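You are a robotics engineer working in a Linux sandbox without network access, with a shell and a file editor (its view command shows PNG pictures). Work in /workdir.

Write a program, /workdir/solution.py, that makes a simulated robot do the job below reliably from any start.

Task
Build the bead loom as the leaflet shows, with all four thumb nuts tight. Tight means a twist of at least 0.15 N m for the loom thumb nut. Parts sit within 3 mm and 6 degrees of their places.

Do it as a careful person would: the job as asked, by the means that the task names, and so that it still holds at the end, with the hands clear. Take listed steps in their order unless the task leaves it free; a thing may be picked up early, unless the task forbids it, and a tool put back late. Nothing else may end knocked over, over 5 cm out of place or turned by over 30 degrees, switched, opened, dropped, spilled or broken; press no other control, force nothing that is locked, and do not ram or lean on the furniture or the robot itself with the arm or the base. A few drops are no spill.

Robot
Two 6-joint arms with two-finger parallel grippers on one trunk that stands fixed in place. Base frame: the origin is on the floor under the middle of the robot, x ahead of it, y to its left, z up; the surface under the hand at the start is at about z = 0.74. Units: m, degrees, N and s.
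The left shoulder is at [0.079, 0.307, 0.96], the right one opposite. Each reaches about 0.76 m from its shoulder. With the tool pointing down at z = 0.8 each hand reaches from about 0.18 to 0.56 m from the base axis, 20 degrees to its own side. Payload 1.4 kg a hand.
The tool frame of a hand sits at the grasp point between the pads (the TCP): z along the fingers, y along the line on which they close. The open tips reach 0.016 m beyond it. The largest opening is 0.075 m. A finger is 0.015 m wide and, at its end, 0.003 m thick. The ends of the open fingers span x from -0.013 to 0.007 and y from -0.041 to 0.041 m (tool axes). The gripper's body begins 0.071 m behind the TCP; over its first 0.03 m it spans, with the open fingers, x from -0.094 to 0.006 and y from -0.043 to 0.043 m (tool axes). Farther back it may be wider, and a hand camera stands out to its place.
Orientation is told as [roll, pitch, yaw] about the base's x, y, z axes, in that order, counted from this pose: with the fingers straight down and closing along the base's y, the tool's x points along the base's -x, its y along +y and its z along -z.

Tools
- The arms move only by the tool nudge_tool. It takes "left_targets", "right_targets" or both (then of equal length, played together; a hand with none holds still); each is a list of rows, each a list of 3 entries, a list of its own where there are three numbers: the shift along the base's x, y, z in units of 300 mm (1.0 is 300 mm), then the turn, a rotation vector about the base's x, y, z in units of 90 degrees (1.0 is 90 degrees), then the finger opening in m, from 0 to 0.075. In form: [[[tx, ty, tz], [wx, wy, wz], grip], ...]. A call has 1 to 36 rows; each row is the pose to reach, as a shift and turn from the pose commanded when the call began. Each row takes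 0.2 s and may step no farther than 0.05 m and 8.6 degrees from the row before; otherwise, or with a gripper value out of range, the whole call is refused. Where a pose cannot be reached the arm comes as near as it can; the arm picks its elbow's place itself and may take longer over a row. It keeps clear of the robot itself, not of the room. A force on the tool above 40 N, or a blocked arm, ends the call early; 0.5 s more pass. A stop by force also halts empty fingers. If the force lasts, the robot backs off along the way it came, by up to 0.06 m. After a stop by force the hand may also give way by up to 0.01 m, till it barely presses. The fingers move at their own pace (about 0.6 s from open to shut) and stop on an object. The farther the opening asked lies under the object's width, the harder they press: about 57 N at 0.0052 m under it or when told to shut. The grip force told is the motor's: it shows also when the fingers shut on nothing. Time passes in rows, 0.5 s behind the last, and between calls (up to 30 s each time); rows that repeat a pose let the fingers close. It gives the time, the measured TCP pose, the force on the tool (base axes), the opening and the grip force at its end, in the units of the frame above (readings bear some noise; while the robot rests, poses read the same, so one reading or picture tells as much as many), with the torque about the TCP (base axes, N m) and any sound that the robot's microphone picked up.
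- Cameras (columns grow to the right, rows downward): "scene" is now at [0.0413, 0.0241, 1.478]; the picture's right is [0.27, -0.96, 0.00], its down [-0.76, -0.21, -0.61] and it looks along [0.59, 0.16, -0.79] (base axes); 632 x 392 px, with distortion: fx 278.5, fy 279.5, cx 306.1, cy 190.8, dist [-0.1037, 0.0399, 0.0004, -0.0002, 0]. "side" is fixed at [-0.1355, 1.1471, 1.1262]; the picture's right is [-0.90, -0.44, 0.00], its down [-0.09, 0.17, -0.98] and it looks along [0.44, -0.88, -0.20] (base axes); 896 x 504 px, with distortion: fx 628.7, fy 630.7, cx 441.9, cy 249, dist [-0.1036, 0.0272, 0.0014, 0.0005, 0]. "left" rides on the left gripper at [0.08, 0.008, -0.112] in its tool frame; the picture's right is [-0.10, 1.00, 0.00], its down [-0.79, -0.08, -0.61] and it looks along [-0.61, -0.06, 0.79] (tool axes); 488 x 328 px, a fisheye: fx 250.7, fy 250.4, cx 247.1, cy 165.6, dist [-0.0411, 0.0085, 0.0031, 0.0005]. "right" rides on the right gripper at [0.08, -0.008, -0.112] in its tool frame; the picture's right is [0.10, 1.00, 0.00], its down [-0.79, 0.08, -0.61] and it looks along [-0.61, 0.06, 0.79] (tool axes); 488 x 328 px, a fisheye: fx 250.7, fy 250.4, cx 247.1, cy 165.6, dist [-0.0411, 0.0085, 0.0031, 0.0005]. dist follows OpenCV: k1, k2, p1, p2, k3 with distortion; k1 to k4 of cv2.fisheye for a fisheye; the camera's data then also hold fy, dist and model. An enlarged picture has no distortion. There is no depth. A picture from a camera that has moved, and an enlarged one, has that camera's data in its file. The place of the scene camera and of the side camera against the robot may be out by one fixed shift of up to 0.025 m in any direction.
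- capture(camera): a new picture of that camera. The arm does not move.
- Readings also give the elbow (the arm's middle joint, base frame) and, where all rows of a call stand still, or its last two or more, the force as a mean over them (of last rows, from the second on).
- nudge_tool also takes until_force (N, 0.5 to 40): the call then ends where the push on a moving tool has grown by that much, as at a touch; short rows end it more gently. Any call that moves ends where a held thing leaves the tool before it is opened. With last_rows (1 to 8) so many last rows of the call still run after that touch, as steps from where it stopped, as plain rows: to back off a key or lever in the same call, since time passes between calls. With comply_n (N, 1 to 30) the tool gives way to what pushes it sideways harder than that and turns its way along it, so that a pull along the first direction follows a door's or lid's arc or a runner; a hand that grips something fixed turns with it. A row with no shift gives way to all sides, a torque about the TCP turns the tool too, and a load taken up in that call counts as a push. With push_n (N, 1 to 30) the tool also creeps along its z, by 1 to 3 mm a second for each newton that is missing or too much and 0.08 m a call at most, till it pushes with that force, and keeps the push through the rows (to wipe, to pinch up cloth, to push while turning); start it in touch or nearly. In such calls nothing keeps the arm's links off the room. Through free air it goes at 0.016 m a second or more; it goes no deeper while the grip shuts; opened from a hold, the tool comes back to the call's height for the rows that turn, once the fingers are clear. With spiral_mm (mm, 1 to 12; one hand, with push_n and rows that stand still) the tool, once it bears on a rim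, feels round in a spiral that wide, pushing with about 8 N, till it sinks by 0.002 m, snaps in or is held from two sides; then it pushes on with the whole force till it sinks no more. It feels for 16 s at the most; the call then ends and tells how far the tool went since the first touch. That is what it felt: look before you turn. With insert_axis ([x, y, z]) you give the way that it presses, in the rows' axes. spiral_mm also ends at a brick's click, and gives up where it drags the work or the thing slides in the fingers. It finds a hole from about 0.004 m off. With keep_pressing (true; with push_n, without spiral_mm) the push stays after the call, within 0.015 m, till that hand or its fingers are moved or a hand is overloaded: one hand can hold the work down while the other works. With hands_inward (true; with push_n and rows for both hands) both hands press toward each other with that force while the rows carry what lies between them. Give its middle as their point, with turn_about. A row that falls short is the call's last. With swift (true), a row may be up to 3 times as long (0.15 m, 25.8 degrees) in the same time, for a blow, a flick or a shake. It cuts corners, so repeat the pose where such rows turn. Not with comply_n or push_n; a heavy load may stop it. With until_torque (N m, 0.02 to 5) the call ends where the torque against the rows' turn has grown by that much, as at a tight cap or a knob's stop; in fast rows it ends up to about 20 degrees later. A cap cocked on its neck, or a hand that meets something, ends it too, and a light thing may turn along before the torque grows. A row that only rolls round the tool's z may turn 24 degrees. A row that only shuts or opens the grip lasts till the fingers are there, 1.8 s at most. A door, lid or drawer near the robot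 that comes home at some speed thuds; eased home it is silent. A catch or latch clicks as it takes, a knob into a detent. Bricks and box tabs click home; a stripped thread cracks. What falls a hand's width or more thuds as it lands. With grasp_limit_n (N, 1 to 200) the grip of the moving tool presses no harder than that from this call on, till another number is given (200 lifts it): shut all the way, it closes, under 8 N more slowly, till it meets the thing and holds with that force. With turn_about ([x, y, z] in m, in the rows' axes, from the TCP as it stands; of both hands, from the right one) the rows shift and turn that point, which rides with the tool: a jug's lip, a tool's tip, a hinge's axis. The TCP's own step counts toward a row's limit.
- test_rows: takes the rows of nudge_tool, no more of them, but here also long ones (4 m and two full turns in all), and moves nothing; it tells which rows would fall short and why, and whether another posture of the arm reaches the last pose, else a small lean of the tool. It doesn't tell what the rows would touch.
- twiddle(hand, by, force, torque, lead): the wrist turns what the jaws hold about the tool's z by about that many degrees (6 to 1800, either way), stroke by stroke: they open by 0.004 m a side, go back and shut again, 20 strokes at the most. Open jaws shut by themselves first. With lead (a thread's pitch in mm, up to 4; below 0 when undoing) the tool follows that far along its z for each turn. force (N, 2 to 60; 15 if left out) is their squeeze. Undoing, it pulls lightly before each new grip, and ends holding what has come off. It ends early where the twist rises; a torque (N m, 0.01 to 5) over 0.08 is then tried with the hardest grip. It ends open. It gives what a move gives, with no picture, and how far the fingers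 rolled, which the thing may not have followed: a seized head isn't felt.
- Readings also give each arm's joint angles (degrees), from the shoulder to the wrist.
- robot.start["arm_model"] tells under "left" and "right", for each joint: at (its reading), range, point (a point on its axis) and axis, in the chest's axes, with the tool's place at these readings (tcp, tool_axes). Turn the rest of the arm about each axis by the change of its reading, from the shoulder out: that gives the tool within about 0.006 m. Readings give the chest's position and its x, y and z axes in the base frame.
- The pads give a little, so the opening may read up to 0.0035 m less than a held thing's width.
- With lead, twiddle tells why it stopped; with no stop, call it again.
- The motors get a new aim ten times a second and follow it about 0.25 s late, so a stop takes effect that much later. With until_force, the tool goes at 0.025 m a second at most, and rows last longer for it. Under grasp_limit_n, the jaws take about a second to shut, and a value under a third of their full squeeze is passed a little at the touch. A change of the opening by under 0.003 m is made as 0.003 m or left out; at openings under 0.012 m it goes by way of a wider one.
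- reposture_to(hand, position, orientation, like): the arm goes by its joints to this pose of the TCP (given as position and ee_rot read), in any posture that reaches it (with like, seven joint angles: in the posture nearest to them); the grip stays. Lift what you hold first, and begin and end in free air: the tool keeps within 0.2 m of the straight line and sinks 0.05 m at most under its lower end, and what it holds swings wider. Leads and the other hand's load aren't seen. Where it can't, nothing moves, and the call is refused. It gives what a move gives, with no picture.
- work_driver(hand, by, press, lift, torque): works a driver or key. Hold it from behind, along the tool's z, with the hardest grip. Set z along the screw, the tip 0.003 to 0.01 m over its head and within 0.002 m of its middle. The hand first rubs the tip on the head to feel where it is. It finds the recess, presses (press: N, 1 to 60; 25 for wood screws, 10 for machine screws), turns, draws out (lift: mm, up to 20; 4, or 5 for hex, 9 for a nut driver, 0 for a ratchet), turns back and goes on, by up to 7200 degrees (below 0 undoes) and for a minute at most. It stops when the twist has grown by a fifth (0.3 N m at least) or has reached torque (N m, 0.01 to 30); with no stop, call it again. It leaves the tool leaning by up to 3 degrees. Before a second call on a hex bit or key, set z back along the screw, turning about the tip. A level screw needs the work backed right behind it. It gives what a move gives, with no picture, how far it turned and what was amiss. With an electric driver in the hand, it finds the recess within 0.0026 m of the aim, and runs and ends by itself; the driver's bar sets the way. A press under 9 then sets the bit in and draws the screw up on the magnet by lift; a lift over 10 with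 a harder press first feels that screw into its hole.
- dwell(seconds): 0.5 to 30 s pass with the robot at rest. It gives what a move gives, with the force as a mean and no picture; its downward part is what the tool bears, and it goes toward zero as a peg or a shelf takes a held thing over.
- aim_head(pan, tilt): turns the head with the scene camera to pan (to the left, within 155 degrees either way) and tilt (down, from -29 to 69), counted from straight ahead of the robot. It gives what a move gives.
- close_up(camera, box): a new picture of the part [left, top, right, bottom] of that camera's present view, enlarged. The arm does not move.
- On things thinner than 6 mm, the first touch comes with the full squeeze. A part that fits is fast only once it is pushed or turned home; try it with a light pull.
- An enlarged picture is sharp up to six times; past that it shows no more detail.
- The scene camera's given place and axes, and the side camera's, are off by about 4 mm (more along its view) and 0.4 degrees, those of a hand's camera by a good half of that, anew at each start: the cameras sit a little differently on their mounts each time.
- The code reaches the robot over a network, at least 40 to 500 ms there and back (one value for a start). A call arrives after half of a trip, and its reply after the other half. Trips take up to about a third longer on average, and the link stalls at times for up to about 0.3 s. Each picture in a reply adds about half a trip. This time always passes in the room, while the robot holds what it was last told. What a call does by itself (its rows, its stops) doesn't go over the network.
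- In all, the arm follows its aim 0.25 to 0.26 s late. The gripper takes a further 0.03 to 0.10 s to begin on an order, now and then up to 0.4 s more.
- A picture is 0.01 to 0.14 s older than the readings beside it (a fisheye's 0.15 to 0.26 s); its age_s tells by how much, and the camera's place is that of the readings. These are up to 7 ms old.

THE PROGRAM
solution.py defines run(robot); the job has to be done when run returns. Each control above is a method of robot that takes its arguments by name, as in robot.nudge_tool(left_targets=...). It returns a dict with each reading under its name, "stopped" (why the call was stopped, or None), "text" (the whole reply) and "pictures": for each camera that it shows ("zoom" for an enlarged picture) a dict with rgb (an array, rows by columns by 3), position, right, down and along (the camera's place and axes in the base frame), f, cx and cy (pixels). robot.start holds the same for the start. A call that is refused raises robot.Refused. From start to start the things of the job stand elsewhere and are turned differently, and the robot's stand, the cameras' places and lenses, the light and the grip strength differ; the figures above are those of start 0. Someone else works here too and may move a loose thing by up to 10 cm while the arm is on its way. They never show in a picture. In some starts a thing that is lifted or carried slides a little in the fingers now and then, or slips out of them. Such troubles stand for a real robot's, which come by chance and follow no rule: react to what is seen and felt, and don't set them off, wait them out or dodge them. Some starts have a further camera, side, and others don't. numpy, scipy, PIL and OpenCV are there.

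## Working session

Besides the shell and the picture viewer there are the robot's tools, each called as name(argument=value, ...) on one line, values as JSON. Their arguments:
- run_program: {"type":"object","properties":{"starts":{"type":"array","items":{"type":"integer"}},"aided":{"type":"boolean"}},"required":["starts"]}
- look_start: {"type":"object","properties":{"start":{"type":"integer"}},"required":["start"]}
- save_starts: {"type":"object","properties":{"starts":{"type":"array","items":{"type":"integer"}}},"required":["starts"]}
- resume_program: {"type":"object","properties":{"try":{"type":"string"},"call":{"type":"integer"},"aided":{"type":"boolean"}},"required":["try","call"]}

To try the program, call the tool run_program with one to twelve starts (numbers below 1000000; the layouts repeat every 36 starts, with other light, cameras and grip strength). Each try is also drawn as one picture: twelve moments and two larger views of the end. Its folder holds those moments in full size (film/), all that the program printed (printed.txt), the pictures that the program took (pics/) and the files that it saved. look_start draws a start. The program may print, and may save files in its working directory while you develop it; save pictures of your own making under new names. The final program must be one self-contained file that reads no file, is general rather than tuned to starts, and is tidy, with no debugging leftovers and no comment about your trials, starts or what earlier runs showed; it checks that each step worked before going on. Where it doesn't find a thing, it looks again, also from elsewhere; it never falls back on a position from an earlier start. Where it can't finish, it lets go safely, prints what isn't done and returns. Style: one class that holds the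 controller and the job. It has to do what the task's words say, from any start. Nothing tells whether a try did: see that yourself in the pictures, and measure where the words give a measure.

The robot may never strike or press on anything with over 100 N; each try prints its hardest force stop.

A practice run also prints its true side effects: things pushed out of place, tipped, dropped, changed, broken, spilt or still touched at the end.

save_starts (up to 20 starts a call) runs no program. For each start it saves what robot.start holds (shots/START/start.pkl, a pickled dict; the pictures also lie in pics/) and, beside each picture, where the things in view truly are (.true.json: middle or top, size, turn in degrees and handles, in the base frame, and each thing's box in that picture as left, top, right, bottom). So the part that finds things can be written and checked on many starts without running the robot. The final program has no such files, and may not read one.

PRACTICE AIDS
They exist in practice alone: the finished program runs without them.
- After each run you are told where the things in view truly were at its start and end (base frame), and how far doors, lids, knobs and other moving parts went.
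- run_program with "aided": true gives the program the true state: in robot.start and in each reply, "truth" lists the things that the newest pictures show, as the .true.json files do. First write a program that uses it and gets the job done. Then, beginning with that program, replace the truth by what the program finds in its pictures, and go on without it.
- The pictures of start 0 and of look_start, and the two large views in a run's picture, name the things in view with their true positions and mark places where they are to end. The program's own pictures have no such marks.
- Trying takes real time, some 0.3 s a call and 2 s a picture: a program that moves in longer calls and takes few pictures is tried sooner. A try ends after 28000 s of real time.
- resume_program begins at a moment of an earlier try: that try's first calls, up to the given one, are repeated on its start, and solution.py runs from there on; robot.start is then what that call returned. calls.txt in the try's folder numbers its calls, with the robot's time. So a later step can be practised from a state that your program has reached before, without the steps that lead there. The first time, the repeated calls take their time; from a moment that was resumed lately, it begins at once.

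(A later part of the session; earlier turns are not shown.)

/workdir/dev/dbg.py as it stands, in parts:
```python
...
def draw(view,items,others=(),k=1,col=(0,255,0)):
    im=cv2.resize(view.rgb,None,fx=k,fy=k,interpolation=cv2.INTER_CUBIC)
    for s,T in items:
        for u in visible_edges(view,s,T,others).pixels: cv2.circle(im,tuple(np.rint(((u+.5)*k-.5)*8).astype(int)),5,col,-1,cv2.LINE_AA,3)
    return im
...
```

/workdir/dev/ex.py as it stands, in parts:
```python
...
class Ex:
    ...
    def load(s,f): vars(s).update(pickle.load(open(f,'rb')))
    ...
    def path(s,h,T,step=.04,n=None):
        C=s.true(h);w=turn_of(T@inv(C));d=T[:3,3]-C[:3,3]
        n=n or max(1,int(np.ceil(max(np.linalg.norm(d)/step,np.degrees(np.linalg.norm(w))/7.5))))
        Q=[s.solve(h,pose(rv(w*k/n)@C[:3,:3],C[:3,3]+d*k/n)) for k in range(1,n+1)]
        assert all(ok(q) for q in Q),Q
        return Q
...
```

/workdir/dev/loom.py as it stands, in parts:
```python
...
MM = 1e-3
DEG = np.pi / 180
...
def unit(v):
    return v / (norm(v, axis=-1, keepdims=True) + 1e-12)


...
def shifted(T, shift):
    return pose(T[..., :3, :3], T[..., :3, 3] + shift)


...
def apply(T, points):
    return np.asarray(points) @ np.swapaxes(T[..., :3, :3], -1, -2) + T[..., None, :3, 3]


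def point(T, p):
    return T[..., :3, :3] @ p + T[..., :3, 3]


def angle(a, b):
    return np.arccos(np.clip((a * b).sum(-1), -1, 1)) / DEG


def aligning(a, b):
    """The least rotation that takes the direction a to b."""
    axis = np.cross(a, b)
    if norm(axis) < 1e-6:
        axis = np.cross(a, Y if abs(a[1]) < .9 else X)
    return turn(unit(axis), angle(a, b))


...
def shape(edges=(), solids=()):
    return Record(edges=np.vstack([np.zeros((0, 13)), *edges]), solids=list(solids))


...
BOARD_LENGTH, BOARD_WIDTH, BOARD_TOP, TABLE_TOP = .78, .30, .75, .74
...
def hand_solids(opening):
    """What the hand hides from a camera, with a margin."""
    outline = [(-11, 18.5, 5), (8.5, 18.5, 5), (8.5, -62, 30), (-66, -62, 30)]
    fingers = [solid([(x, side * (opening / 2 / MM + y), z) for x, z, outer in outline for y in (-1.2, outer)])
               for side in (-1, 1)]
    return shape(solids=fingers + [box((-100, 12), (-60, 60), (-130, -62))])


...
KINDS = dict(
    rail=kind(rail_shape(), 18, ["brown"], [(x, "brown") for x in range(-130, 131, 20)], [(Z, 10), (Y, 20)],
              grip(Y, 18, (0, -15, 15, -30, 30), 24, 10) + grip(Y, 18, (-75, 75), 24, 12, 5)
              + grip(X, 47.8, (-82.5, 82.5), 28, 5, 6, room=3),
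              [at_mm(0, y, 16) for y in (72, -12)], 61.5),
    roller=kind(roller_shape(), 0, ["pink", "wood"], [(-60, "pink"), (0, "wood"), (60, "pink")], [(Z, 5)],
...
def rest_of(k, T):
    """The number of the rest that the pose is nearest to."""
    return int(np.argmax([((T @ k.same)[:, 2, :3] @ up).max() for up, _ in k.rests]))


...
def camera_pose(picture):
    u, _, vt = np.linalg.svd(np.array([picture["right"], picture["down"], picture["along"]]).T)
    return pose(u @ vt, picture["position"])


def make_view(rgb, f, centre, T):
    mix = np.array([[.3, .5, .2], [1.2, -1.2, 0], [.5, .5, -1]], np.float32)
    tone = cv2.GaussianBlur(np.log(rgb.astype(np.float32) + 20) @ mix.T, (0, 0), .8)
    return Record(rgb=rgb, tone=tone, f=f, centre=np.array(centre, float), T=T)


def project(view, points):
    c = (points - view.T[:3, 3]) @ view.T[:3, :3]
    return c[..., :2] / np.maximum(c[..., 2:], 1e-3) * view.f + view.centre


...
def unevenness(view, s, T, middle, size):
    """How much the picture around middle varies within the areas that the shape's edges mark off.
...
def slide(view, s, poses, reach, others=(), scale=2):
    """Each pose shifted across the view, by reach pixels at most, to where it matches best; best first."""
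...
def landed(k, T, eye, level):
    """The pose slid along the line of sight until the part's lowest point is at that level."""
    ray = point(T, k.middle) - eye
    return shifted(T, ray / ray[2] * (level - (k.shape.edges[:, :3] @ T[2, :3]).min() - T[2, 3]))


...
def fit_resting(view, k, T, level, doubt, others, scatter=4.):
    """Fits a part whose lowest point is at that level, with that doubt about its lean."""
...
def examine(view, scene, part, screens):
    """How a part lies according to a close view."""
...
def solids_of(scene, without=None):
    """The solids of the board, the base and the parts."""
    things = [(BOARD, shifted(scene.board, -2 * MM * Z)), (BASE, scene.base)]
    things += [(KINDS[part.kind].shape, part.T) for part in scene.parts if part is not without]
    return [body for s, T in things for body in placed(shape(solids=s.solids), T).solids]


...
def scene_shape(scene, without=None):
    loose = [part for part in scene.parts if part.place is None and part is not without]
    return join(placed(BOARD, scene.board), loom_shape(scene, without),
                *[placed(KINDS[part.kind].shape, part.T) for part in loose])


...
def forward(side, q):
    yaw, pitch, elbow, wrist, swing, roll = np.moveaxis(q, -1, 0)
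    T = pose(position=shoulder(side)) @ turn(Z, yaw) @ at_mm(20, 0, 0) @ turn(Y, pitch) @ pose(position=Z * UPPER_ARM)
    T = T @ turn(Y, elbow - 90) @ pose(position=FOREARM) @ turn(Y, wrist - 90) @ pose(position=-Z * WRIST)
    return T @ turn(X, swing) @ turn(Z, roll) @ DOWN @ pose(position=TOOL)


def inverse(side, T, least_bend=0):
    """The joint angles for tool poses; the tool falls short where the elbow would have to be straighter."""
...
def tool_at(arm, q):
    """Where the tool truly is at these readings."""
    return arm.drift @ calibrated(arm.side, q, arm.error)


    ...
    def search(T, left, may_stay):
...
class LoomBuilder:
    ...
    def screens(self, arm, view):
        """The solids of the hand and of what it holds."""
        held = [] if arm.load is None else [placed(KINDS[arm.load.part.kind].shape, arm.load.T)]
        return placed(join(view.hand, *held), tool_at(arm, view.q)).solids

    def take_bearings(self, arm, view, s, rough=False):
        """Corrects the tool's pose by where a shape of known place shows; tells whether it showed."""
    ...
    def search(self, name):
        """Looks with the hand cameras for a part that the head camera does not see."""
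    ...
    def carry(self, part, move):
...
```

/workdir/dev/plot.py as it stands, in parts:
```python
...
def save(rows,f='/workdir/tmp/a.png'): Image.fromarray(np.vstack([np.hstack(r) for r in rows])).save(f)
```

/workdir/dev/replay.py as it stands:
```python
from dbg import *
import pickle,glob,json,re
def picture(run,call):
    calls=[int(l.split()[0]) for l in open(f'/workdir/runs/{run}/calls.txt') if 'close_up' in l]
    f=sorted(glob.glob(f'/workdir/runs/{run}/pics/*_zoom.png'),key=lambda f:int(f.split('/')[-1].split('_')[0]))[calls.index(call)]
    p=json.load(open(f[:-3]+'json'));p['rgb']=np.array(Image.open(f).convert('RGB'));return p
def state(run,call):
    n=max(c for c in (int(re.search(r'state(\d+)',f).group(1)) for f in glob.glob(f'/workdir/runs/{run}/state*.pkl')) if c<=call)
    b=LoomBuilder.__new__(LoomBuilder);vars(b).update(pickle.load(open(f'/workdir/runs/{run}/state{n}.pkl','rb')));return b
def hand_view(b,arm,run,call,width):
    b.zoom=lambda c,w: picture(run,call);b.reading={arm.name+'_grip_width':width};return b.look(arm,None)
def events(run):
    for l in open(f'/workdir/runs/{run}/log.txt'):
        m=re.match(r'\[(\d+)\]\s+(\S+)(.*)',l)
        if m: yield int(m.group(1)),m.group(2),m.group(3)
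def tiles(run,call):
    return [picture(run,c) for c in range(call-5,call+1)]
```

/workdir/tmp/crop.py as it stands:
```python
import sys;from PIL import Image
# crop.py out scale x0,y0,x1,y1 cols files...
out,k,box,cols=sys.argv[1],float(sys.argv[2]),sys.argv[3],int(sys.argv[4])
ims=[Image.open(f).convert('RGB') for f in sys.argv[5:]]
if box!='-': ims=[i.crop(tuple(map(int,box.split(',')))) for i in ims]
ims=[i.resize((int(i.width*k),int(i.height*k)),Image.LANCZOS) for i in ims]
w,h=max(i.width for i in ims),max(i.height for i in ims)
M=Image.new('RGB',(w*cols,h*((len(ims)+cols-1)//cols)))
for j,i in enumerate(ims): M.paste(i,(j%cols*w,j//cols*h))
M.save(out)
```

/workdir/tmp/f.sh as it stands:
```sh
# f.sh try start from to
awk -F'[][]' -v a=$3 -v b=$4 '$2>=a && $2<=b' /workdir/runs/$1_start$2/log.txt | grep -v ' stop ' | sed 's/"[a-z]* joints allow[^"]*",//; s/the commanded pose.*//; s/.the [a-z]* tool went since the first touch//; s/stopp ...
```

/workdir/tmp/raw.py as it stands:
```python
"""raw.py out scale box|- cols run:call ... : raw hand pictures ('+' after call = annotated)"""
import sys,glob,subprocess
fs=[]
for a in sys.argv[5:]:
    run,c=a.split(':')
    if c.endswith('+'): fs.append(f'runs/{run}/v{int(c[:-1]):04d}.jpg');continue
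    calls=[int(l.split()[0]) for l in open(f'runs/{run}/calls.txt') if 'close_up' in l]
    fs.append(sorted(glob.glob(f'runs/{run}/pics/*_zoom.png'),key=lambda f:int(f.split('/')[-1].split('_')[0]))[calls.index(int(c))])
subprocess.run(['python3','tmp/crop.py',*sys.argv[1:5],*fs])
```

View /workdir/tmp/o.png

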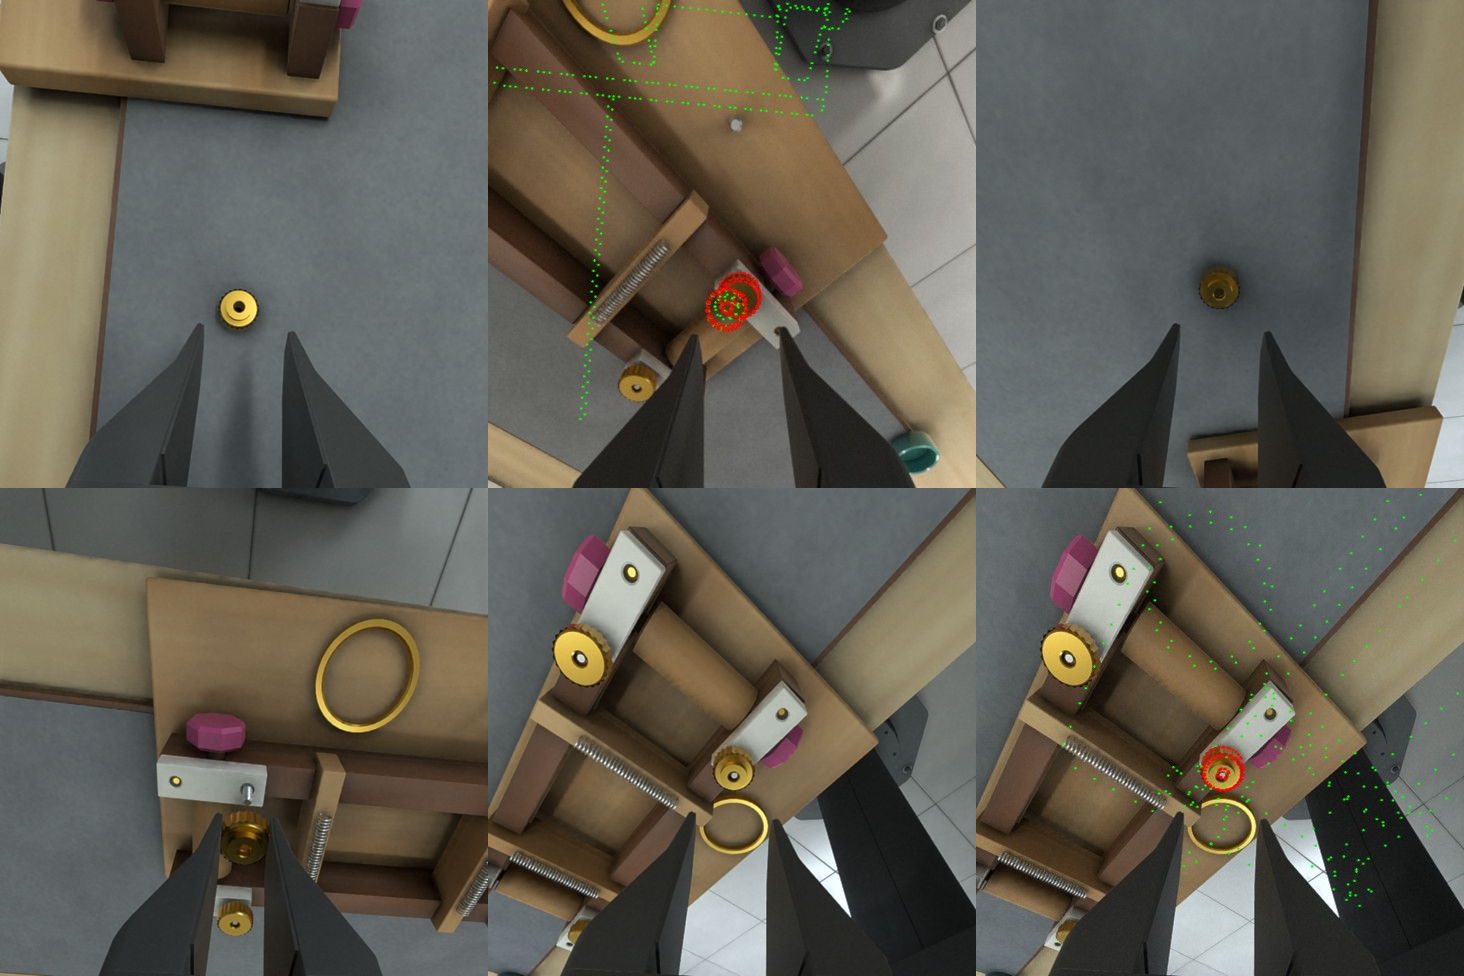

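```bash
cd /workdir && cat tmp/r8.py; ls tmp/*.pkl; grep -l "nearA" tmp/*.py | head; cat dev/dbg.py | head -30; sed -n 1,60p tmp/r7.py
```

```text
import sys;sys.path.insert(0,'dev')
from dbg import *
import pickle,time
truth={'24/3:697':1,'24/3:795':2};n=0;t=time.time()
for D in pickle.load(open(sys.argv[1],'rb')):
    v=make_view(D.rgb,D.f,D.centre,D.T);k=KINDS[D.kind];S=D.scene;p=D.part;name=D.name[1:].replace('_start','/')
    T0=p.T;f=examine(v,S,p,D.screens);d=apart(k,f.T,T0);r0=rest_of(k,T0);n+=1;msg=''
    if D.kind=='nut' and f.score>.3 and (r0 or n%3==0):
        for up,_ in (k.rests[0],k.rests[3]):
            T=aligning(up,Z);T=shifted(T,point(f.T,k.middle)-point(T,k.middle));T=shifted(T,Z*(apply(f.T,k.shape.edges[:,:3])[:,2].min()-apply(T,k.shape.edges[:,:3])[:,2].min()))
            p.T=T;g=examine(v,S,p,D.screens)
            if apart(k,g.T,f.T)[1]>12: msg+=' from %d -> %d (%.0f)'%(rest_of(k,T),rest_of(k,g.T),apart(k,g.T,f.T)[1])
    if d[1]>6 or d[0]>.005 or msg: print(name,D.kind,r0,'->',rest_of(k,f.T),'s%.2f %.0fmm %.0fdeg'%(f.score,d[0]*1000,d[1]),msg,flush=True)
print(n,time.time()-t)
tmp/cA.pkl
tmp/cB.pkl
tmp/fing.pkl
tmp/kin.pkl
tmp/nearA.pkl
tmp/nearB.pkl
tmp/nutviews.pkl
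tmp/scene0.pkl
tmp/scene1.pkl
tmp/scene13.pkl
tmp/scene15.pkl
tmp/scene16.pkl
tmp/scene17.pkl
tmp/scene18.pkl
tmp/scene19.pkl
tmp/scene2.pkl
tmp/scene3.pkl
tmp/scene4.pkl
tmp/scene5.pkl
tmp/scene6.pkl
tmp/scene7.pkl
tmp/scene8.pkl
tmp/scene9.pkl
tmp/r5.py
tmp/r7.py
import sys;sys.path.insert(0,'/workdir/dev');sys.path.insert(0,'/workdir/tmp')
from loom import *
from PIL import Image
np.set_printoptions(precision=2,suppress=True,linewidth=200)
NAMES={'loom base':'base','side rail':'rail','bearing block':'block','loom thumb nut':'nut','warp roller':'roller','spring comb':'comb','seed bead dish':'dish','thread spool':'spool'}
def d6(A,B): return step_to(B,A)/spread(1,1)
def true_pose(t):
    k=NAMES[t['name']]
    return shifted(turn(Z,t['yaw']+90*(k in('roller','comb'))),t['centre'][:2]+[t['centre'][2] if k=='roller' else t['foot_top_z'][0]])
def draw(view,items,others=(),k=1,col=(0,255,0)):
    im=cv2.resize(view.rgb,None,fx=k,fy=k,interpolation=cv2.INTER_CUBIC)
    for s,T in items:
        for u in visible_edges(view,s,T,others).pixels: cv2.circle(im,tuple(np.rint(((u+.5)*k-.5)*8).astype(int)),5,col,-1,cv2.LINE_AA,3)
    return im
def pview(p): return make_view(p['rgb'],p['f'],(p['cx'],p['cy']),camera_pose(p))
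import pickle,numpy as np
np.set_printoptions(precision=2,suppress=True,linewidth=200)
R=pickle.load(open('tmp/nearA.pkl.res','rb'))+pickle.load(open('tmp/nearB.pkl.res','rb'))
truth={'24/3:697':1,'24/3:795':2}
for kind in ('nut','dish','spool','block'):
  M=[]
  for name,k,C in R:
    if k!=kind: continue
    C=np.array(C);t=truth.get(name,C[0,0]);good=C[:,0]==t
    if good.all(): continue
    m=C[~good,4:9].min(0)-C[good,4:9].min(0);M.append(m)
    if t or m.min()<.05: print(name,k,int(t),m,int(C[~good][C[~good,7].argmin(),0]))
  if M: print(kind,len(M),np.percentile(M,[5,25,50],axis=0))
```

```bash
cd /workdir && cat tmp/r5.py; grep -l "pickle.dump" tmp/r*.py; cat tmp/r4.py 2>/dev/null | head -40
```

```text
import sys;sys.path.insert(0,'dev')
from dbg import *
from r4 import *
A=pickle.load(open('tmp/nearA.pkl','rb'))+pickle.load(open('tmp/nearB.pkl','rb'));ims=[]
for D in A:
    if D.name[1:].replace('_start','/') not in sys.argv[1:]: continue
    v=make_view(D.rgb,D.f,D.centre,D.T);k=KINDS[D.kind];S=D.scene;p=D.part;others=solids_of(S,p)+D.screens
    f=max((fit([v],k.shape,p.T,spread((3,3,1.2),(2.5,2.5,4)),others,T) for T in [p.T,slide(v,k.shape,[p.T],24,others)[0][1]]),key=lambda r:r.gain)
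    W=window_of(v,k,point(f.T,k.middle));d=disorder(v,k,f.T,W);h,w=W.ok.shape;z=5
    im=cv2.resize(v.rgb[W.low[1]:W.low[1]+h,W.low[0]:W.low[0]+w],None,fx=z,fy=z,interpolation=cv2.INTER_CUBIC);im2=im.copy()
    for u in visible_edges(v,k.shape,f.T,[]).pixels: cv2.circle(im2,tuple(((u-W.low+.5)*z).astype(int).tolist()),2,(0,255,0),-1)
    cv2.putText(im2,'%.2f %.2f'%(f.score,d),(5,20),0,.6,(255,0,0),2)
    ims.append(np.vstack([cv2.resize(x,(330,330)) for x in (im,im2)]))
Image.fromarray(np.hstack(ims)).save('tmp/o.png')
tmp/r3.py
tmp/r6.py
tmp/r9.py
import sys;sys.path.insert(0,'dev')
from dbg import *
import pickle,time
def window_of(view,k,middle):
    u=project(view,middle);r=1.35*k.size*view.f/norm(middle-view.T[:3,3])+4
    low=np.maximum(u-r,0).astype(int);high=np.minimum(u+r,view.tone.shape[1::-1]).astype(int)
    tone=view.tone[low[1]:high[1],low[0]:high[0]]
    g=np.hypot(*np.gradient(tone,axis=(0,1))).sum(-1)
    F=np.dstack([tone,np.log(g+.01)/5])
    rows,cols=np.indices(g.shape);ok=np.isfinite(F).all(-1)&(np.hypot(cols+low[0]-u[0],rows+low[1]-u[1])<r)
    return Record(low=low,F=F[ok].astype(float),ok=ok)
def disorder(view,k,T,W,others=()):
    e=visible_edges(view,k.shape,T,others,9999)
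    lines=np.ones(W.ok.shape,np.uint8)
    seg=np.rint((e.pixels[:,None]-W.low+e.along[:,None]*[[-3],[3]])*8).astype(np.int32)
    cv2.polylines(lines,seg,False,0,2,cv2.LINE_8,3)
    n,lab=cv2.connectedComponents(lines,connectivity=4);W.lab=lab;lab=lab[W.ok]
    total=0;C0=np.cov(W.F.T)
    for i in range(n):
        f=W.F[lab==i]
        if len(f): 
            d=f-f.mean(0);total+=len(f)*np.linalg.slogdet((d.T@d+6*C0)/(len(f)+6)+np.eye(4)*.015**2)[1]
    return total/len(lab)-np.linalg.slogdet(C0+np.eye(4)*.015**2)[1]
if __name__=='__main__':
  for D in pickle.load(open(sys.argv[1],'rb')):
    if D.kind not in sys.argv[2]: continue
    v=make_view(D.rgb,D.f,D.centre,D.T);k=KINDS[D.kind];S=D.scene;p=D.part;others=solids_of(S,p)+D.screens
    f=max((fit([v],k.shape,p.T,spread((3,3,1.2),(2.5,2.5,4)),others,T) for T in [p.T,slide(v,k.shape,[p.T],24,others)[0][1]]),key=lambda r:r.gain)
    if f.score<.3: continue
    t=time.time();mid=point(f.T,k.middle);W=window_of(v,k,mid);best={}
    for trials,level,doubt in ways_to_lie(S,k,mid,np.arctan2(p.T[1,0],p.T[0,0])/DEG):
        ms=slide(v,k.shape,[landed(k,T,v.T[:3,3],level) for T in trials],10,others)[:24]
        ms=sorted(ms,key=lambda m:disorder(v,k,m[1],W))[:2]
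        for _,T in ms:
            r=fit_resting(v,k,T,level,doubt,others,2);r.d=disorder(v,k,r.T,W);i=rest_of(k,r.T)
            if i not in best or r.d<best[i].d: best[i]=r
    d0=disorder(v,k,f.T,W);b=min(best.values(),key=lambda r:r.d)
    print(D.name[1:].replace('_start','/'),D.kind,rest_of(k,f.T),'s%.2f d%.2f |'%(f.score,d0),' '.join('%d:%+.2f(%.2f)'%(i,best[i].d-d0,best[i].score) for i in sorted(best)),'** %.0fdeg'%apart(k,b.T,f.T)[1] if apart(k,b.T,f.T)[1]>12 else '',flush=True)
```

```bash
cd /workdir && export OMP_NUM_THREADS=1 OPENBLAS_NUM_THREADS=1; cat tmp/r3.py; cat > tmp/n1.py <<'E'
import sys;sys.path.insert(0,'dev')
from replay import *
import loom
def hv(b,arm,run,call,width):
    p=picture(run,call)
    # q from the picture's pose (close enough)
    q=inverse(arm.side,camera_pose(p)@inv(inv(forward(arm.side,arm.q))@forward(arm.side,arm.q)@arm.mount))
    view=make_view(p['rgb'],p['f'],(p['cx'],p['cy']),tool_at(arm,q)@arm.mount);view.q,view.hand=q,hand_solids(width);return view
if __name__=='__main__':
  for run,c,name,pos in (('032_start50',671,'right',(.504,-.267)),('032_start50',680,'right',(.504,-.267))):
    b=state(run,c);S=b.scene;arm=[a for a in b.arms if a.name==name][0];arm.drift=np.eye(4)
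    v=hv(b,arm,run,c,.035);b.take_bearings(arm,v,scene_shape(S),rough=True)
    p=min(S.parts,key=lambda p:norm(p.T[:2,3]-pos));k=KINDS['nut'];others=solids_of(S,p)+b.screens(arm,v)
    mid=point(p.T,k.middle);ims=[]
    for up,_ in (k.rests[0],k.rests[3]):
        T=aligning(up,Z);T=shifted(T,mid-point(T,k.middle));T=landed(k,T,v.T[:3,3],BOARD_TOP)
        T=slide(v,k.shape,[T],24,others)[0][1];r=fit_resting(v,k,T,BOARD_TOP,1.5,others)
        print(c,up,'s%.2f gain %.1f n%.0f'%(r.score,r.gain,r.count),unevenness(v,k.shape,r.T,mid,k.size),'sight',angle(unit(v.T[:3,3]-mid),Z))
        u=project(v,mid).astype(int);im=draw(v,[(k.shape,r.T)],k=6)[(u[1]-30)*6:(u[1]+30)*6,(u[0]-30)*6:(u[0]+30)*6];ims.append(im)
    Image.fromarray(np.hstack(ims)).save(f'tmp/o{c}.png')
  Image.fromarray(np.vstack([np.array(Image.open(f'tmp/o{c}.png')) for c in (671,680)])).save('tmp/o.png')
E
python3 tmp/n1.py
```

```text
"""collect near views into a pickle"""
import sys;sys.path.insert(0,'dev')
from replay import *
out=[]
for run in sorted(d[5:] for t in sys.argv[2].split(',') for d in glob.glob(f'runs/{t}_start*')):
    for c,w,rest in list(events(run)):
        if w=='CARRY': carry=rest
        if w!='near' or carry.split()[0] not in ('nut','dish','spool','block'): continue
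        try: b=state(run,c)
        except Exception: continue
        kind_=carry.split()[0];pos=np.array(re.search(r'\[(.*?)\]',carry).group(1).split(),float)/1000
        parts=[p for p in b.scene.parts if p.kind==kind_ and norm(p.T[:3,3]-pos)<.001]
        if not parts or kind_=='block' and np.random.rand()<.6: continue
        arm=b.arms[' right ' in carry];arm.drift=np.eye(4)
        v=hand_view(b,arm,run,c,{'nut':.035,'dish':.058,'spool':.044,'block':.032}[kind_])
        if not b.take_bearings(arm,v,scene_shape(b.scene)): continue
        S=Record(**{n:getattr(b.scene,n) for n in('board','base','parts')})
        out.append(Record(name=f'{run}:{c}',kind=kind_,rgb=v.rgb,f=v.f,centre=v.centre,T=v.T,scene=S,part=parts[0],screens=b.screens(arm,v)))
pickle.dump(out,open(sys.argv[1],'wb'));print(len(out))
671 [0. 0. 1.] s0.69 gain 10.6 n48 [-21.28 -22.11] sight 12.971619463284808
671 [-0. -0. -1.] s0.58 gain 8.9 n65 [-21.2  -21.16] sight 12.971619463284808
680 [0. 0. 1.] s0.53 gain 7.2 n54 [-22.38 -22.66] sight 23.293494975469468
680 [-0. -0. -1.] s0.48 gain 7.1 n71 [-22.37 -22.32] sight 23.293494975469468
```

View /workdir/tmp/o.png

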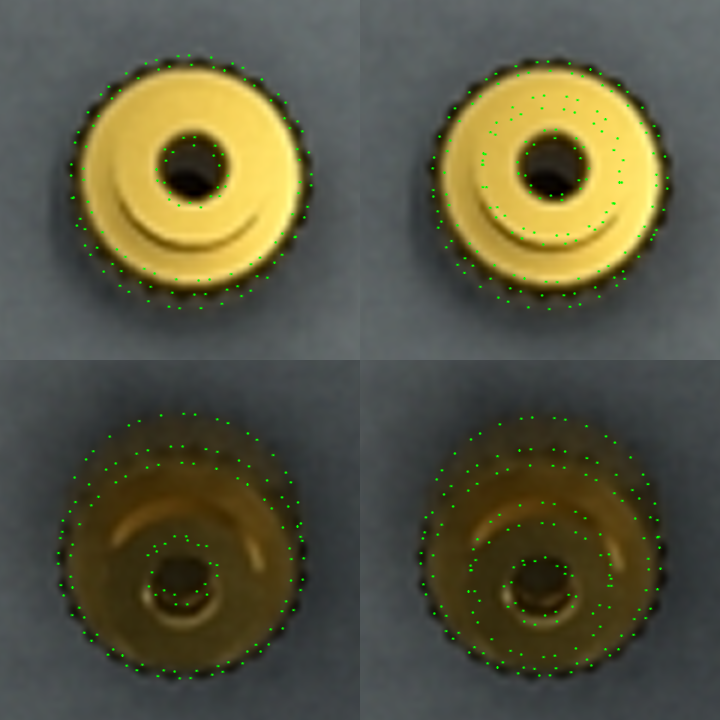

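```bash
cd /workdir && export OMP_NUM_THREADS=1 OPENBLAS_NUM_THREADS=1; cat > tmp/n2.py <<'E'
"""collect nut near views"""
import sys;sys.path.insert(0,'dev');sys.path.insert(0,'tmp')
from replay import *
def hv(arm,run,call,width):
    p=picture(run,call)
    q=inverse(arm.side,camera_pose(p)@inv(getattr(arm,'given_mount',arm.mount)))
    view=make_view(p['rgb'],p['f'],(p['cx'],p['cy']),tool_at(arm,q)@arm.mount);view.q,view.hand=q,hand_solids(width);return view
if __name__=='__main__':
  out=[]
  for run in sorted(d[5:] for t in sys.argv[2].split(',') for d in glob.glob(f'runs/{t}_start*')):
    for c,w,rest in list(events(run)):
        if w=='CARRY': carry=rest
        if w!='near' or carry.split()[0]!='nut': continue
        b=state(run,c)
        pos=np.array(re.search(r'\[(.*?)\]',carry).group(1).split(),float)/1000
        parts=[p for p in b.scene.parts if p.kind=='nut' and norm(p.T[:3,3]-pos)<.001]
        if not parts: continue
        arm=b.arms[' right ' in carry];arm.drift=np.eye(4)
        v=hv(arm,run,c,.035)
        if not b.take_bearings(arm,v,scene_shape(b.scene)): continue
        S=Record(**{n:getattr(b.scene,n) for n in('board','base','parts')})
        out.append(Record(name=f'{run}:{c}',kind='nut',rgb=v.rgb,f=v.f,centre=v.centre,T=v.T,scene=S,part=parts[0],screens=b.screens(arm,v)))
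  pickle.dump(out,open(sys.argv[1],'wb'));print(len(out))
E
(time python3 tmp/n2.py tmp/nutC.pkl 029) 2>&1 | tail -5 & (time python3 tmp/n2.py tmp/nutD.pkl 032) 2>&1 | tail -5; wait
```

```text
40

real	0m14.070s
user	0m11.965s
sys	0m1.966s
58

real	0m19.007s
user	0m17.772s
sys	0m1.037s
```

```bash
cd /workdir && export OMP_NUM_THREADS=1 OPENBLAS_NUM_THREADS=1; cat > tmp/n3.py <<'E'
"""fit both ways up for all nut views; keep crops"""
import sys;sys.path.insert(0,'dev')
from dbg import *
import pickle
k=KINDS['nut'];out=[]
for f in sys.argv[2:]:
  for D in pickle.load(open(f'tmp/{f}.pkl','rb')):
    if D.kind!='nut': continue
    v=make_view(D.rgb,D.f,D.centre,D.T);S=D.scene;p=D.part;others=solids_of(S,p)+D.screens
    g=examine(v,S,p,D.screens)
    if g.score<.3: continue
    mid=point(g.T,k.middle);level=apply(g.T,k.shape.edges[:,:3])[:,2].min();R=[]
    for up,_ in (k.rests[0],k.rests[3]):
        T=aligning(up,Z);T=shifted(T,mid-point(T,k.middle));T=landed(k,T,v.T[:3,3],level)
        T=slide(v,k.shape,[T],14,others)[0][1];R.append(fit_resting(v,k,T,level,1.5,others))
    u=project(v,mid).astype(int);low=np.maximum(u-45,0)
    out.append(Record(name=D.name[1:].replace('_start','/'),rgb=D.rgb[low[1]:low[1]+90,low[0]:low[0]+90].copy(),f=D.f,centre=D.centre-low,T=D.T,seen=rest_of(k,p.T),near=rest_of(k,g.T),g=g,R=R))
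pickle.dump(out,open(sys.argv[1],'wb'));print(len(out))
E
python3 tmp/n3.py tmp/nv1.pkl nearA nutC & python3 tmp/n3.py tmp/nv2.pkl nearB nutD; wait
cat > tmp/n4.py <<'E'
import sys;sys.path.insert(0,'dev')
from dbg import *
import pickle
A=pickle.load(open('tmp/nv1.pkl','rb'))+pickle.load(open('tmp/nv2.pkl','rb'))
def sheet(L,cols=16,z=96,label=lambda D:f'{D.seen}{D.near}'):
    ims=[]
    for D in L:
        im=D.rgb[10:80,10:80].astype(float);im=np.clip(im*min(2.5,230/np.percentile(im,99.5)),0,255).astype(np.uint8)
        im=cv2.resize(im,(z,z),interpolation=cv2.INTER_CUBIC);cv2.putText(im,D.name,(1,9),0,.33,(255,255,255),1);cv2.putText(im,label(D),(1,z-3),0,.38,(255,80,80),1);ims.append(im)
    ims+=[0*ims[0]]*(-len(ims)%cols)
    Image.fromarray(np.vstack([np.hstack(ims[i:i+cols]) for i in range(0,len(ims),cols)])).save('tmp/o.png')
if __name__=='__main__': print(len(A));sheet(sorted(A,key=lambda D:-(D.seen+D.near)))
E
python3 tmp/n4.py
```

```text
82
103
185
```

View /workdir/tmp/o.png

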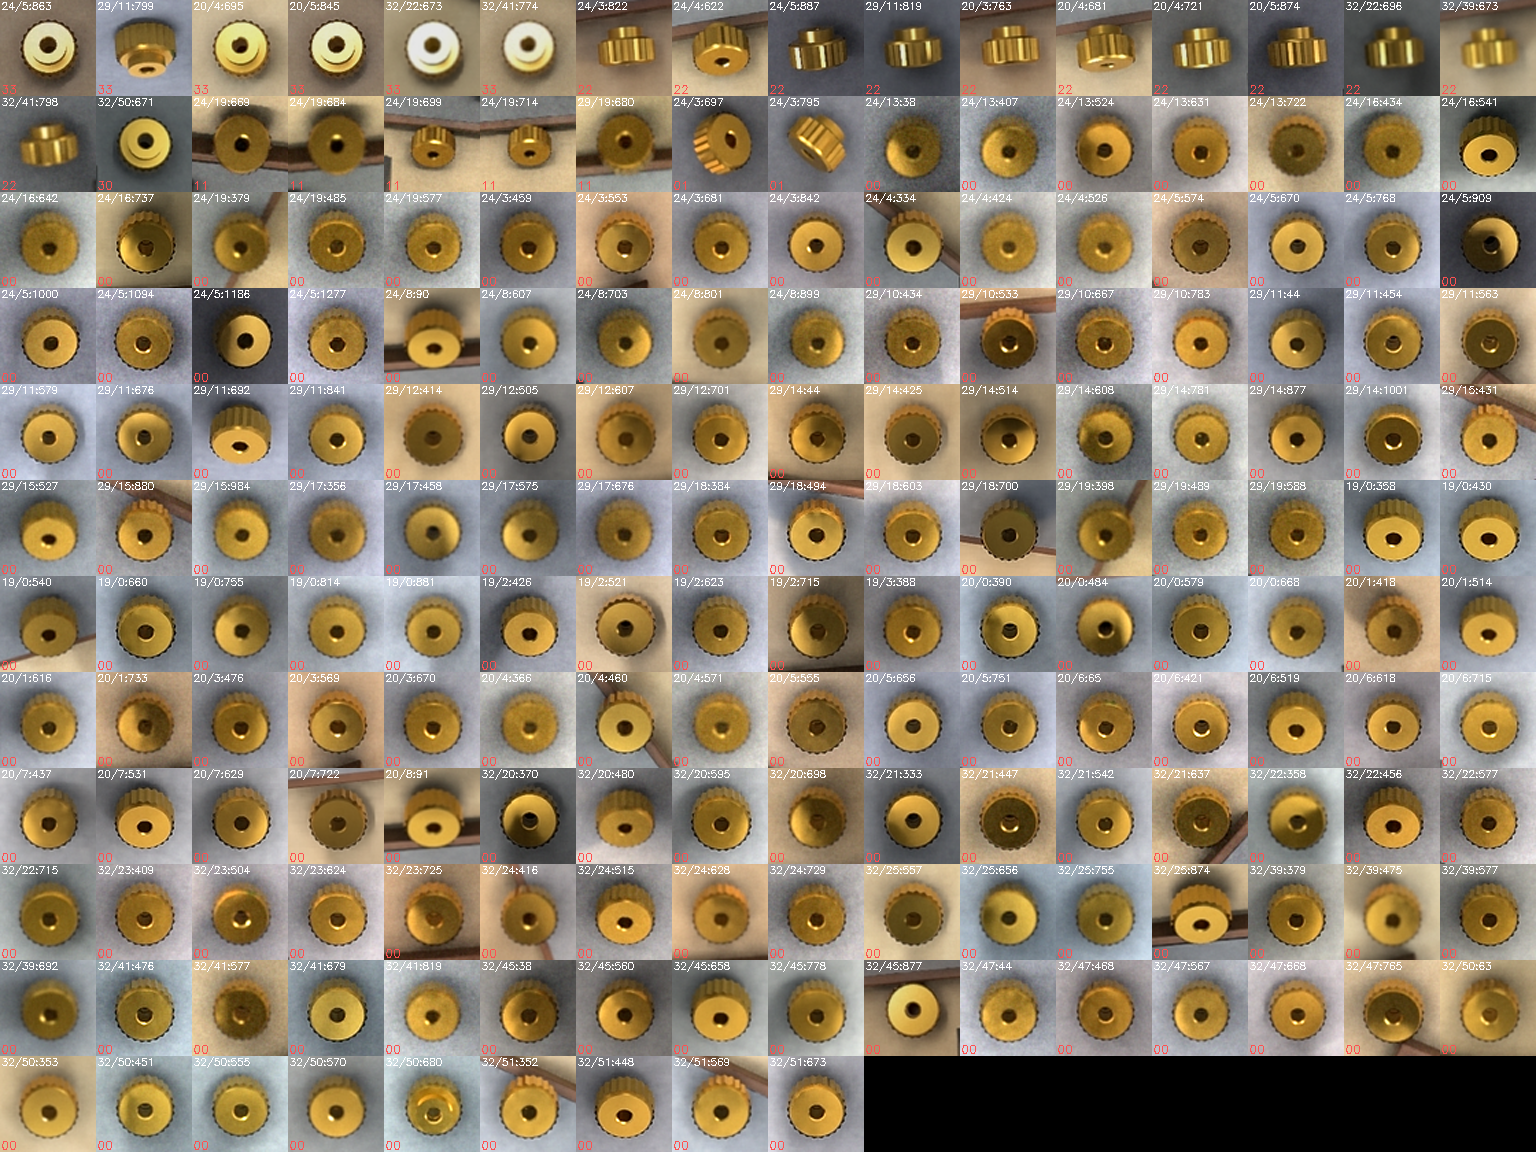

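```bash
cd /workdir && export OMP_NUM_THREADS=1 OPENBLAS_NUM_THREADS=1; cat > tmp/n5.py <<'E'
import sys;sys.path.insert(0,'dev');sys.path.insert(0,'tmp')
from n4 import *
k=KINDS['nut']
flip=lambda D: D.seen==3 or D.name=='32/50:680'
def feat(v,centre,half=60,rs=np.arange(4.8,8.1,.25),mode=0):
    to=v.T[:3,3]-centre;a=np.arctan2(to[1],to[0])+np.linspace(-half,half,17)*DEG
    P=centre+rs[:,None,None]*MM*np.c_[np.cos(a),np.sin(a),0*a]
    t=cv2.remap(v.tone,project(v,P).astype(np.float32),None,cv2.INTER_LINEAR)
    t=t-np.linspace(t[0],t[-1],len(t))
    if mode==0: return np.median(norm(np.ptp(t,axis=0),axis=-1))
    t=gaussian_filter1d(t,1.5,axis=1)
    if mode==1: return np.median(norm(np.ptp(t,axis=0),axis=-1))
    if mode==2: return np.median(np.ptp(t[...,0],axis=0))
L=[D for D in A if D.near in(0,3)]
for mode in (0,1,2):
 for lo,hi in ((4.8,8.1),(5.3,7.8),(5.3,8.3),(4.5,7.6)):
  for D in L:
    v=make_view(D.rgb,D.f,D.centre,D.T)
    D.x=feat(v,point(D.R[0].T,Z*14*MM),60,np.arange(lo,hi,.25),mode);D.y=feat(v,point(D.R[1].T,Z*4.5*MM),60,np.arange(lo,hi,.25),mode)
  for n in 'xy':
    print(mode,lo,hi,n,'flipped',np.sort([getattr(D,n) for D in L if flip(D)]),'upright top',np.sort([getattr(D,n) for D in L if not flip(D)])[[-80,-20,-8,-4,-3,-2,-1]])
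E
python3 tmp/n5.py
```

```text
0 4.8 8.1 x flipped [0.06 0.24 0.26 0.29 0.37 0.52 0.63 0.71] upright top [0.03 0.05 0.06 0.07 0.07 0.07 0.09]
0 4.8 8.1 y flipped [0.07 0.24 0.28 0.3  0.41 0.56 0.68 0.76] upright top [0.03 0.05 0.06 0.07 0.07 0.08 0.1 ]
0 5.3 7.8 x flipped [0.03 0.15 0.18 0.2  0.26 0.36 0.44 0.54] upright top [0.02 0.03 0.04 0.04 0.04 0.04 0.05]
0 5.3 7.8 y flipped [0.03 0.16 0.2  0.22 0.31 0.43 0.56 0.64] upright top [0.02 0.03 0.04 0.04 0.04 0.05 0.05]
0 5.3 8.3 x flipped [0.05 0.18 0.27 0.3  0.36 0.53 0.64 0.72] upright top [0.03 0.05 0.06 0.06 0.07 0.07 0.08]
0 5.3 8.3 y flipped [0.06 0.19 0.28 0.3  0.41 0.55 0.7  0.75] upright top [0.03 0.05 0.05 0.06 0.06 0.06 0.07]
0 4.5 7.6 x flipped [0.06 0.21 0.23 0.23 0.3  0.42 0.52 0.61] upright top [0.03 0.04 0.05 0.06 0.06 0.06 0.08]
0 4.5 7.6 y flipped [0.05 0.21 0.22 0.25 0.36 0.49 0.61 0.68] upright top [0.03 0.05 0.06 0.08 0.09 0.1  0.11]
1 4.8 8.1 x flipped [0.07 0.23 0.25 0.28 0.37 0.52 0.59 0.69] upright top [0.02 0.04 0.04 0.04 0.05 0.05 0.07]
1 4.8 8.1 y flipped [0.06 0.23 0.26 0.28 0.38 0.55 0.66 0.7 ] upright top [0.02 0.04 0.04 0.05 0.06 0.07 0.07]
1 5.3 7.8 x flipped [0.04 0.15 0.17 0.2  0.27 0.36 0.44 0.54] upright top [0.01 0.02 0.03 0.03 0.03 0.03 0.03]
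1 5.3 7.8 y flipped [0.02 0.15 0.18 0.21 0.31 0.41 0.55 0.61] upright top [0.01 0.02 0.03 0.03 0.03 0.03 0.04]
1 5.3 8.3 x flipped [0.05 0.19 0.26 0.29 0.37 0.52 0.6  0.69] upright top [0.02 0.04 0.04 0.06 0.06 0.06 0.06]
1 5.3 8.3 y flipped [0.06 0.19 0.27 0.29 0.39 0.56 0.67 0.71] upright top [0.02 0.03 0.04 0.04 0.05 0.05 0.06]
1 4.5 7.6 x flipped [0.07 0.2  0.22 0.22 0.3  0.43 0.49 0.6 ] upright top [0.02 0.03 0.04 0.04 0.04 0.04 0.06]
1 4.5 7.6 y flipped [0.04 0.2  0.21 0.23 0.35 0.48 0.58 0.65] upright top [0.02 0.03 0.05 0.07 0.08 0.09 0.11]
2 4.8 8.1 x flipped [0.05 0.13 0.19 0.25 0.28 0.37 0.47 0.53] upright top [0.01 0.02 0.03 0.03 0.03 0.04 0.06]
2 4.8 8.1 y flipped [0.04 0.13 0.2  0.25 0.29 0.39 0.5  0.54] upright top [0.01 0.02 0.03 0.05 0.05 0.06 0.06]
2 5.3 7.8 x flipped [0.03 0.08 0.15 0.17 0.2  0.26 0.34 0.4 ] upright top [0.01 0.01 0.02 0.02 0.02 0.02 0.03]
2 5.3 7.8 y flipped [0.02 0.1  0.15 0.2  0.22 0.29 0.43 0.47] upright top [0.01 0.01 0.02 0.02 0.02 0.02 0.03]
2 5.3 8.3 x flipped [0.04 0.1  0.19 0.26 0.28 0.37 0.47 0.54] upright top [0.01 0.02 0.02 0.03 0.03 0.03 0.06]
2 5.3 8.3 y flipped [0.04 0.11 0.2  0.25 0.3  0.41 0.51 0.55] upright top [0.01 0.02 0.02 0.03 0.03 0.03 0.06]
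2 4.5 7.6 x flipped [0.05 0.13 0.16 0.19 0.22 0.29 0.37 0.44] upright top [0.01 0.02 0.02 0.03 0.03 0.04 0.06]
2 4.5 7.6 y flipped [0.03 0.13 0.16 0.2  0.25 0.33 0.45 0.47] upright top [0.01 0.02 0.03 0.06 0.06 0.08 0.1 ]
```

```bash
cd /workdir && bash tmp/f.sh 032 23 156 200 170 | grep -v settle; bash tmp/f.sh 032 24 856 885 170 | grep -v settle;  python3 tmp/raw.py tmp/o.png 1 - 3 032_start23:167+ 032_start23:190+ 032_start23:192+ 032_start24:858+ 032_start24:864+ 032_start24:866+
```

```text
[156] SURVEY t 317 16 base [448.2 11.7 748.9] [1.6 0.3 -89.8] gone [] new []
[156] CARRY roller [719. -252.4 765.8] -> 1 right cost 2.7 tilt 34 grasp [6.1 0. -6.1] q [4. 74. 37. 30. -1. 3.] [31. 28. 119. -5. -17. -21.]
[158] world s0.55 n300 [5.9 -0.7 -1.7 -0.2 -0.1 -0.2]
[158] near s0.48 n222 [0.2 0. -0.4 0.1 0.3 0.2]
[163] feel 0.9 [-1.6 -0.7 0.5 -0.1 -0.3 0. ] [-3.1, 0.5, -1.0]
[164] shut [0.0243]
[167] held s0.26 n183 [-3.1 -0.2 -0.3 0.3 0. 0.4] s0.41 n183 [-4.2 -0.1 3.4 -0.2 0.6 -0.2] s0.46 n181 [-1. -0. 1.6 -0. -0.3 -0.1]
[167] world s0.20 n260 [-2.6 -0.7 17.9 -3.1 -0.3 0.1]
[167] SETBACK RuntimeError('the hand camera does not show what is expected')
[170] feel 2.3 [-6.9 -2.7 3.9 -0. 1.5 -0.2] [3.4, 0.5, -0.6]
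[179] SURVEY t 361 16 base [448.3 11.7 748.9] [1.6 0.4 -89.8] gone [('roller', None)] new ['roller[709.8 -256.4 766.3]m0.94']
[179] CARRY roller [709.8 -256.4 766.3] -> 1 right cost 3.7 tilt 33 grasp [5. 0. -4.5] q [3. 71. 43. 28. -0. 4.] [25. 26. 127. -17. -3. -23.]
[181] world s0.53 n304 [5. -2.1 -2.6 -0.2 -0.2 -0.3]
[181] near s0.48 n225 [0.1 -0.1 -0.3 -0. 0.3 0.3]
[186] feel -1.3 [1.4 0.2 -1.2 0.2 -0. 0.1] [-4.2, -0.1, -0.6]
[187] shut [0.0247]
[190] held s0.42 n192 [-4.7 -0.3 2.9 -0. -0.1 -0.1] s0.44 n193 [-0.5 0. 0.8 0. -0.1 0. ]
[190] world s0.54 n279 [-20.1 -6.6 -18.4 -1.2 3. 0.1]
[192] held s0.44 n192 [-0.3 0.1 0.5 -0. -0.3 -0. ]
[192] world s0.53 n221 [19.2 8.1 17.7 1.2 -2.5 -0.2]
[197] dip 0 in -5.4 [-3.3 -2.7] [0.1, -0.6, 0.0]
[198] feel 3.4 [1.6 1.7 3.5 0.4 -0.4 0.2] [-0.7, 0.0, 3.8]
[199] held s0.36 n192 [-0.3 -0. 0.5 0. -0.2 0.1]
[199] world s0.50 n214 [0.2 -0.7 -0.1 -0.1 0.1 -0.1]

[856] SURVEY t 1426 16 base [425.8 -0.1 749. ] [0.7 0.3 -90.1] gone [] new []
[856] CARRY spool [420. -460. 740.] -> 0 right cost 0.0 tilt 5 grasp [1.1 0. 11.4] q [-29. 52. 82. 48. 4. -60.] [53. 57. 66. 57. -5. 83.]
[858] world s0.47 n150 [0.2 2.6 -4.1 -0.4 -0.4 -0.6]
[858] near s0.54 n90 [-0.2 0.5 1.2 0.2 0.3 -0. ]
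[860] feel 0.5 [-0.8 0.2 0.5 -0. 0.1 -0. ] [-1.2, -0.5, 2.0]
[861] shut [0.0289]
[864] held s0.48 n125 [-0.2 0. -2.5 -0.1 -0.2 -0. ] s0.51 n126 [0.8 -0. -1.2 -0.1 -0.2 -0. ]
[864] world s0.48 n253 [-7.2 32.5 0.9 -0.4 -0.5 -2.6]
[866] held s0.51 n125 [0.7 -0. -1.1 -0. -0.3 -0. ]
[866] world s0.50 n260 [-0.9 0. -0.1 0.2 0.1 -0. ]
[871] dip 0 ON -2.5 [-0.6 1. ] [-2.0, -2.6, -0.1]
[875] dip 1 ON -2.3 [-0.7 0.3] [0.1, 1.1, 1.4]
[879] dip 2 in -5.0 [0.1 -1.7] [-1.1, -0.4, 0.0]
[880] feel 3.6 [0.4 0.3 3.6 0.1 -0.1 0. ] [-2.1, -2.6, 2.8]
[881] held s0.52 n125 [-0. 0. -0.3 0. -0.5 0. ]
[881] world s0.47 n251 [0.6 -0.3 -0.7 -0. -0.2 -0.1]
```

View /workdir/tmp/o.png

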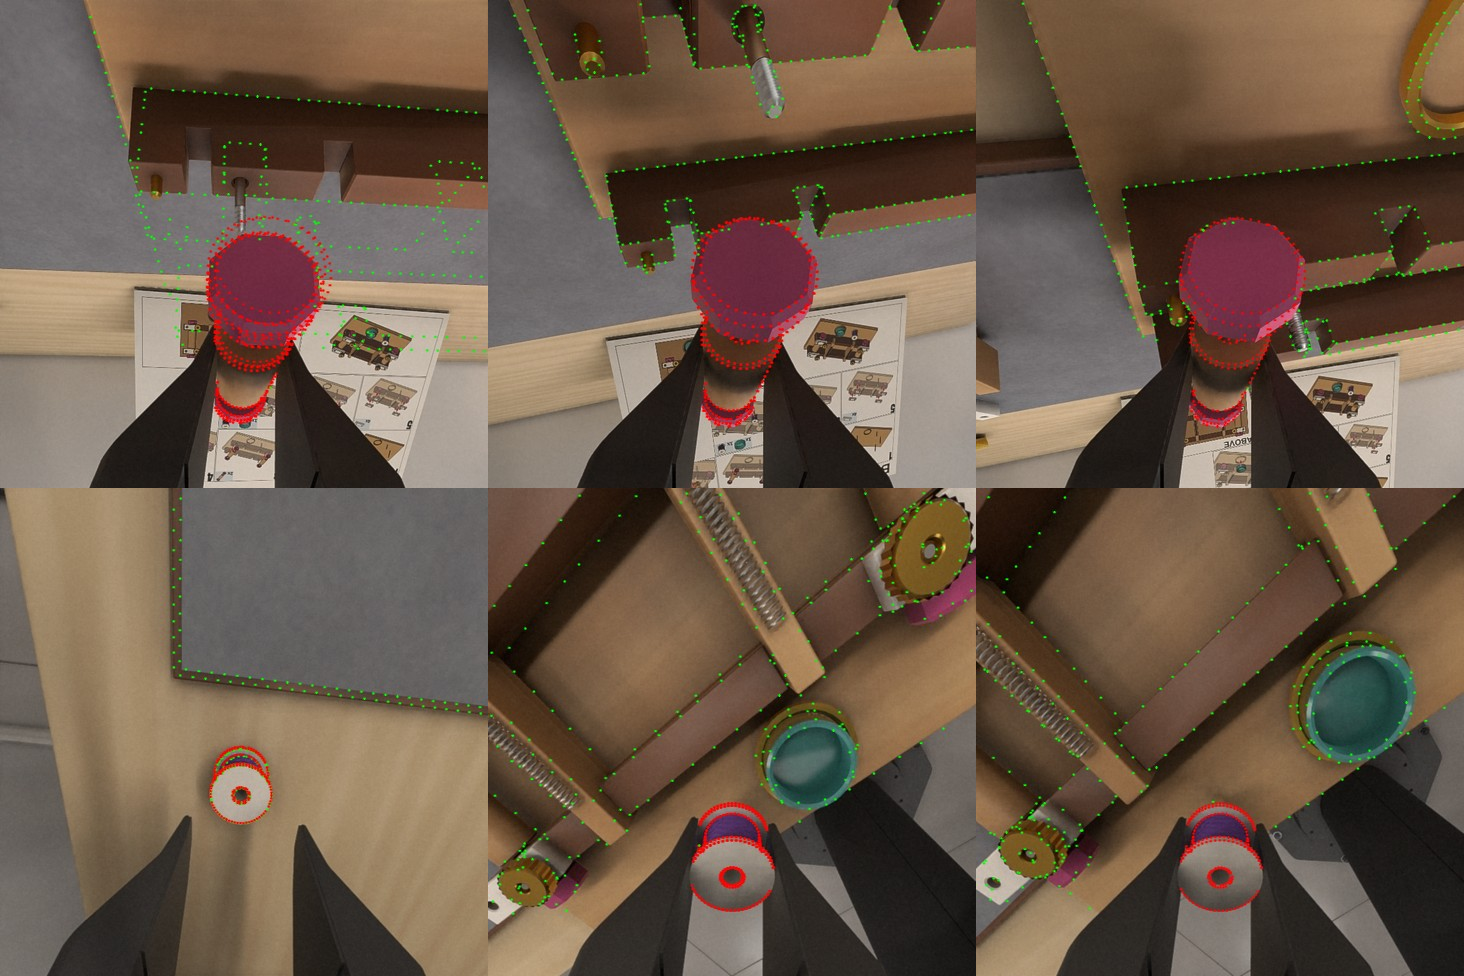

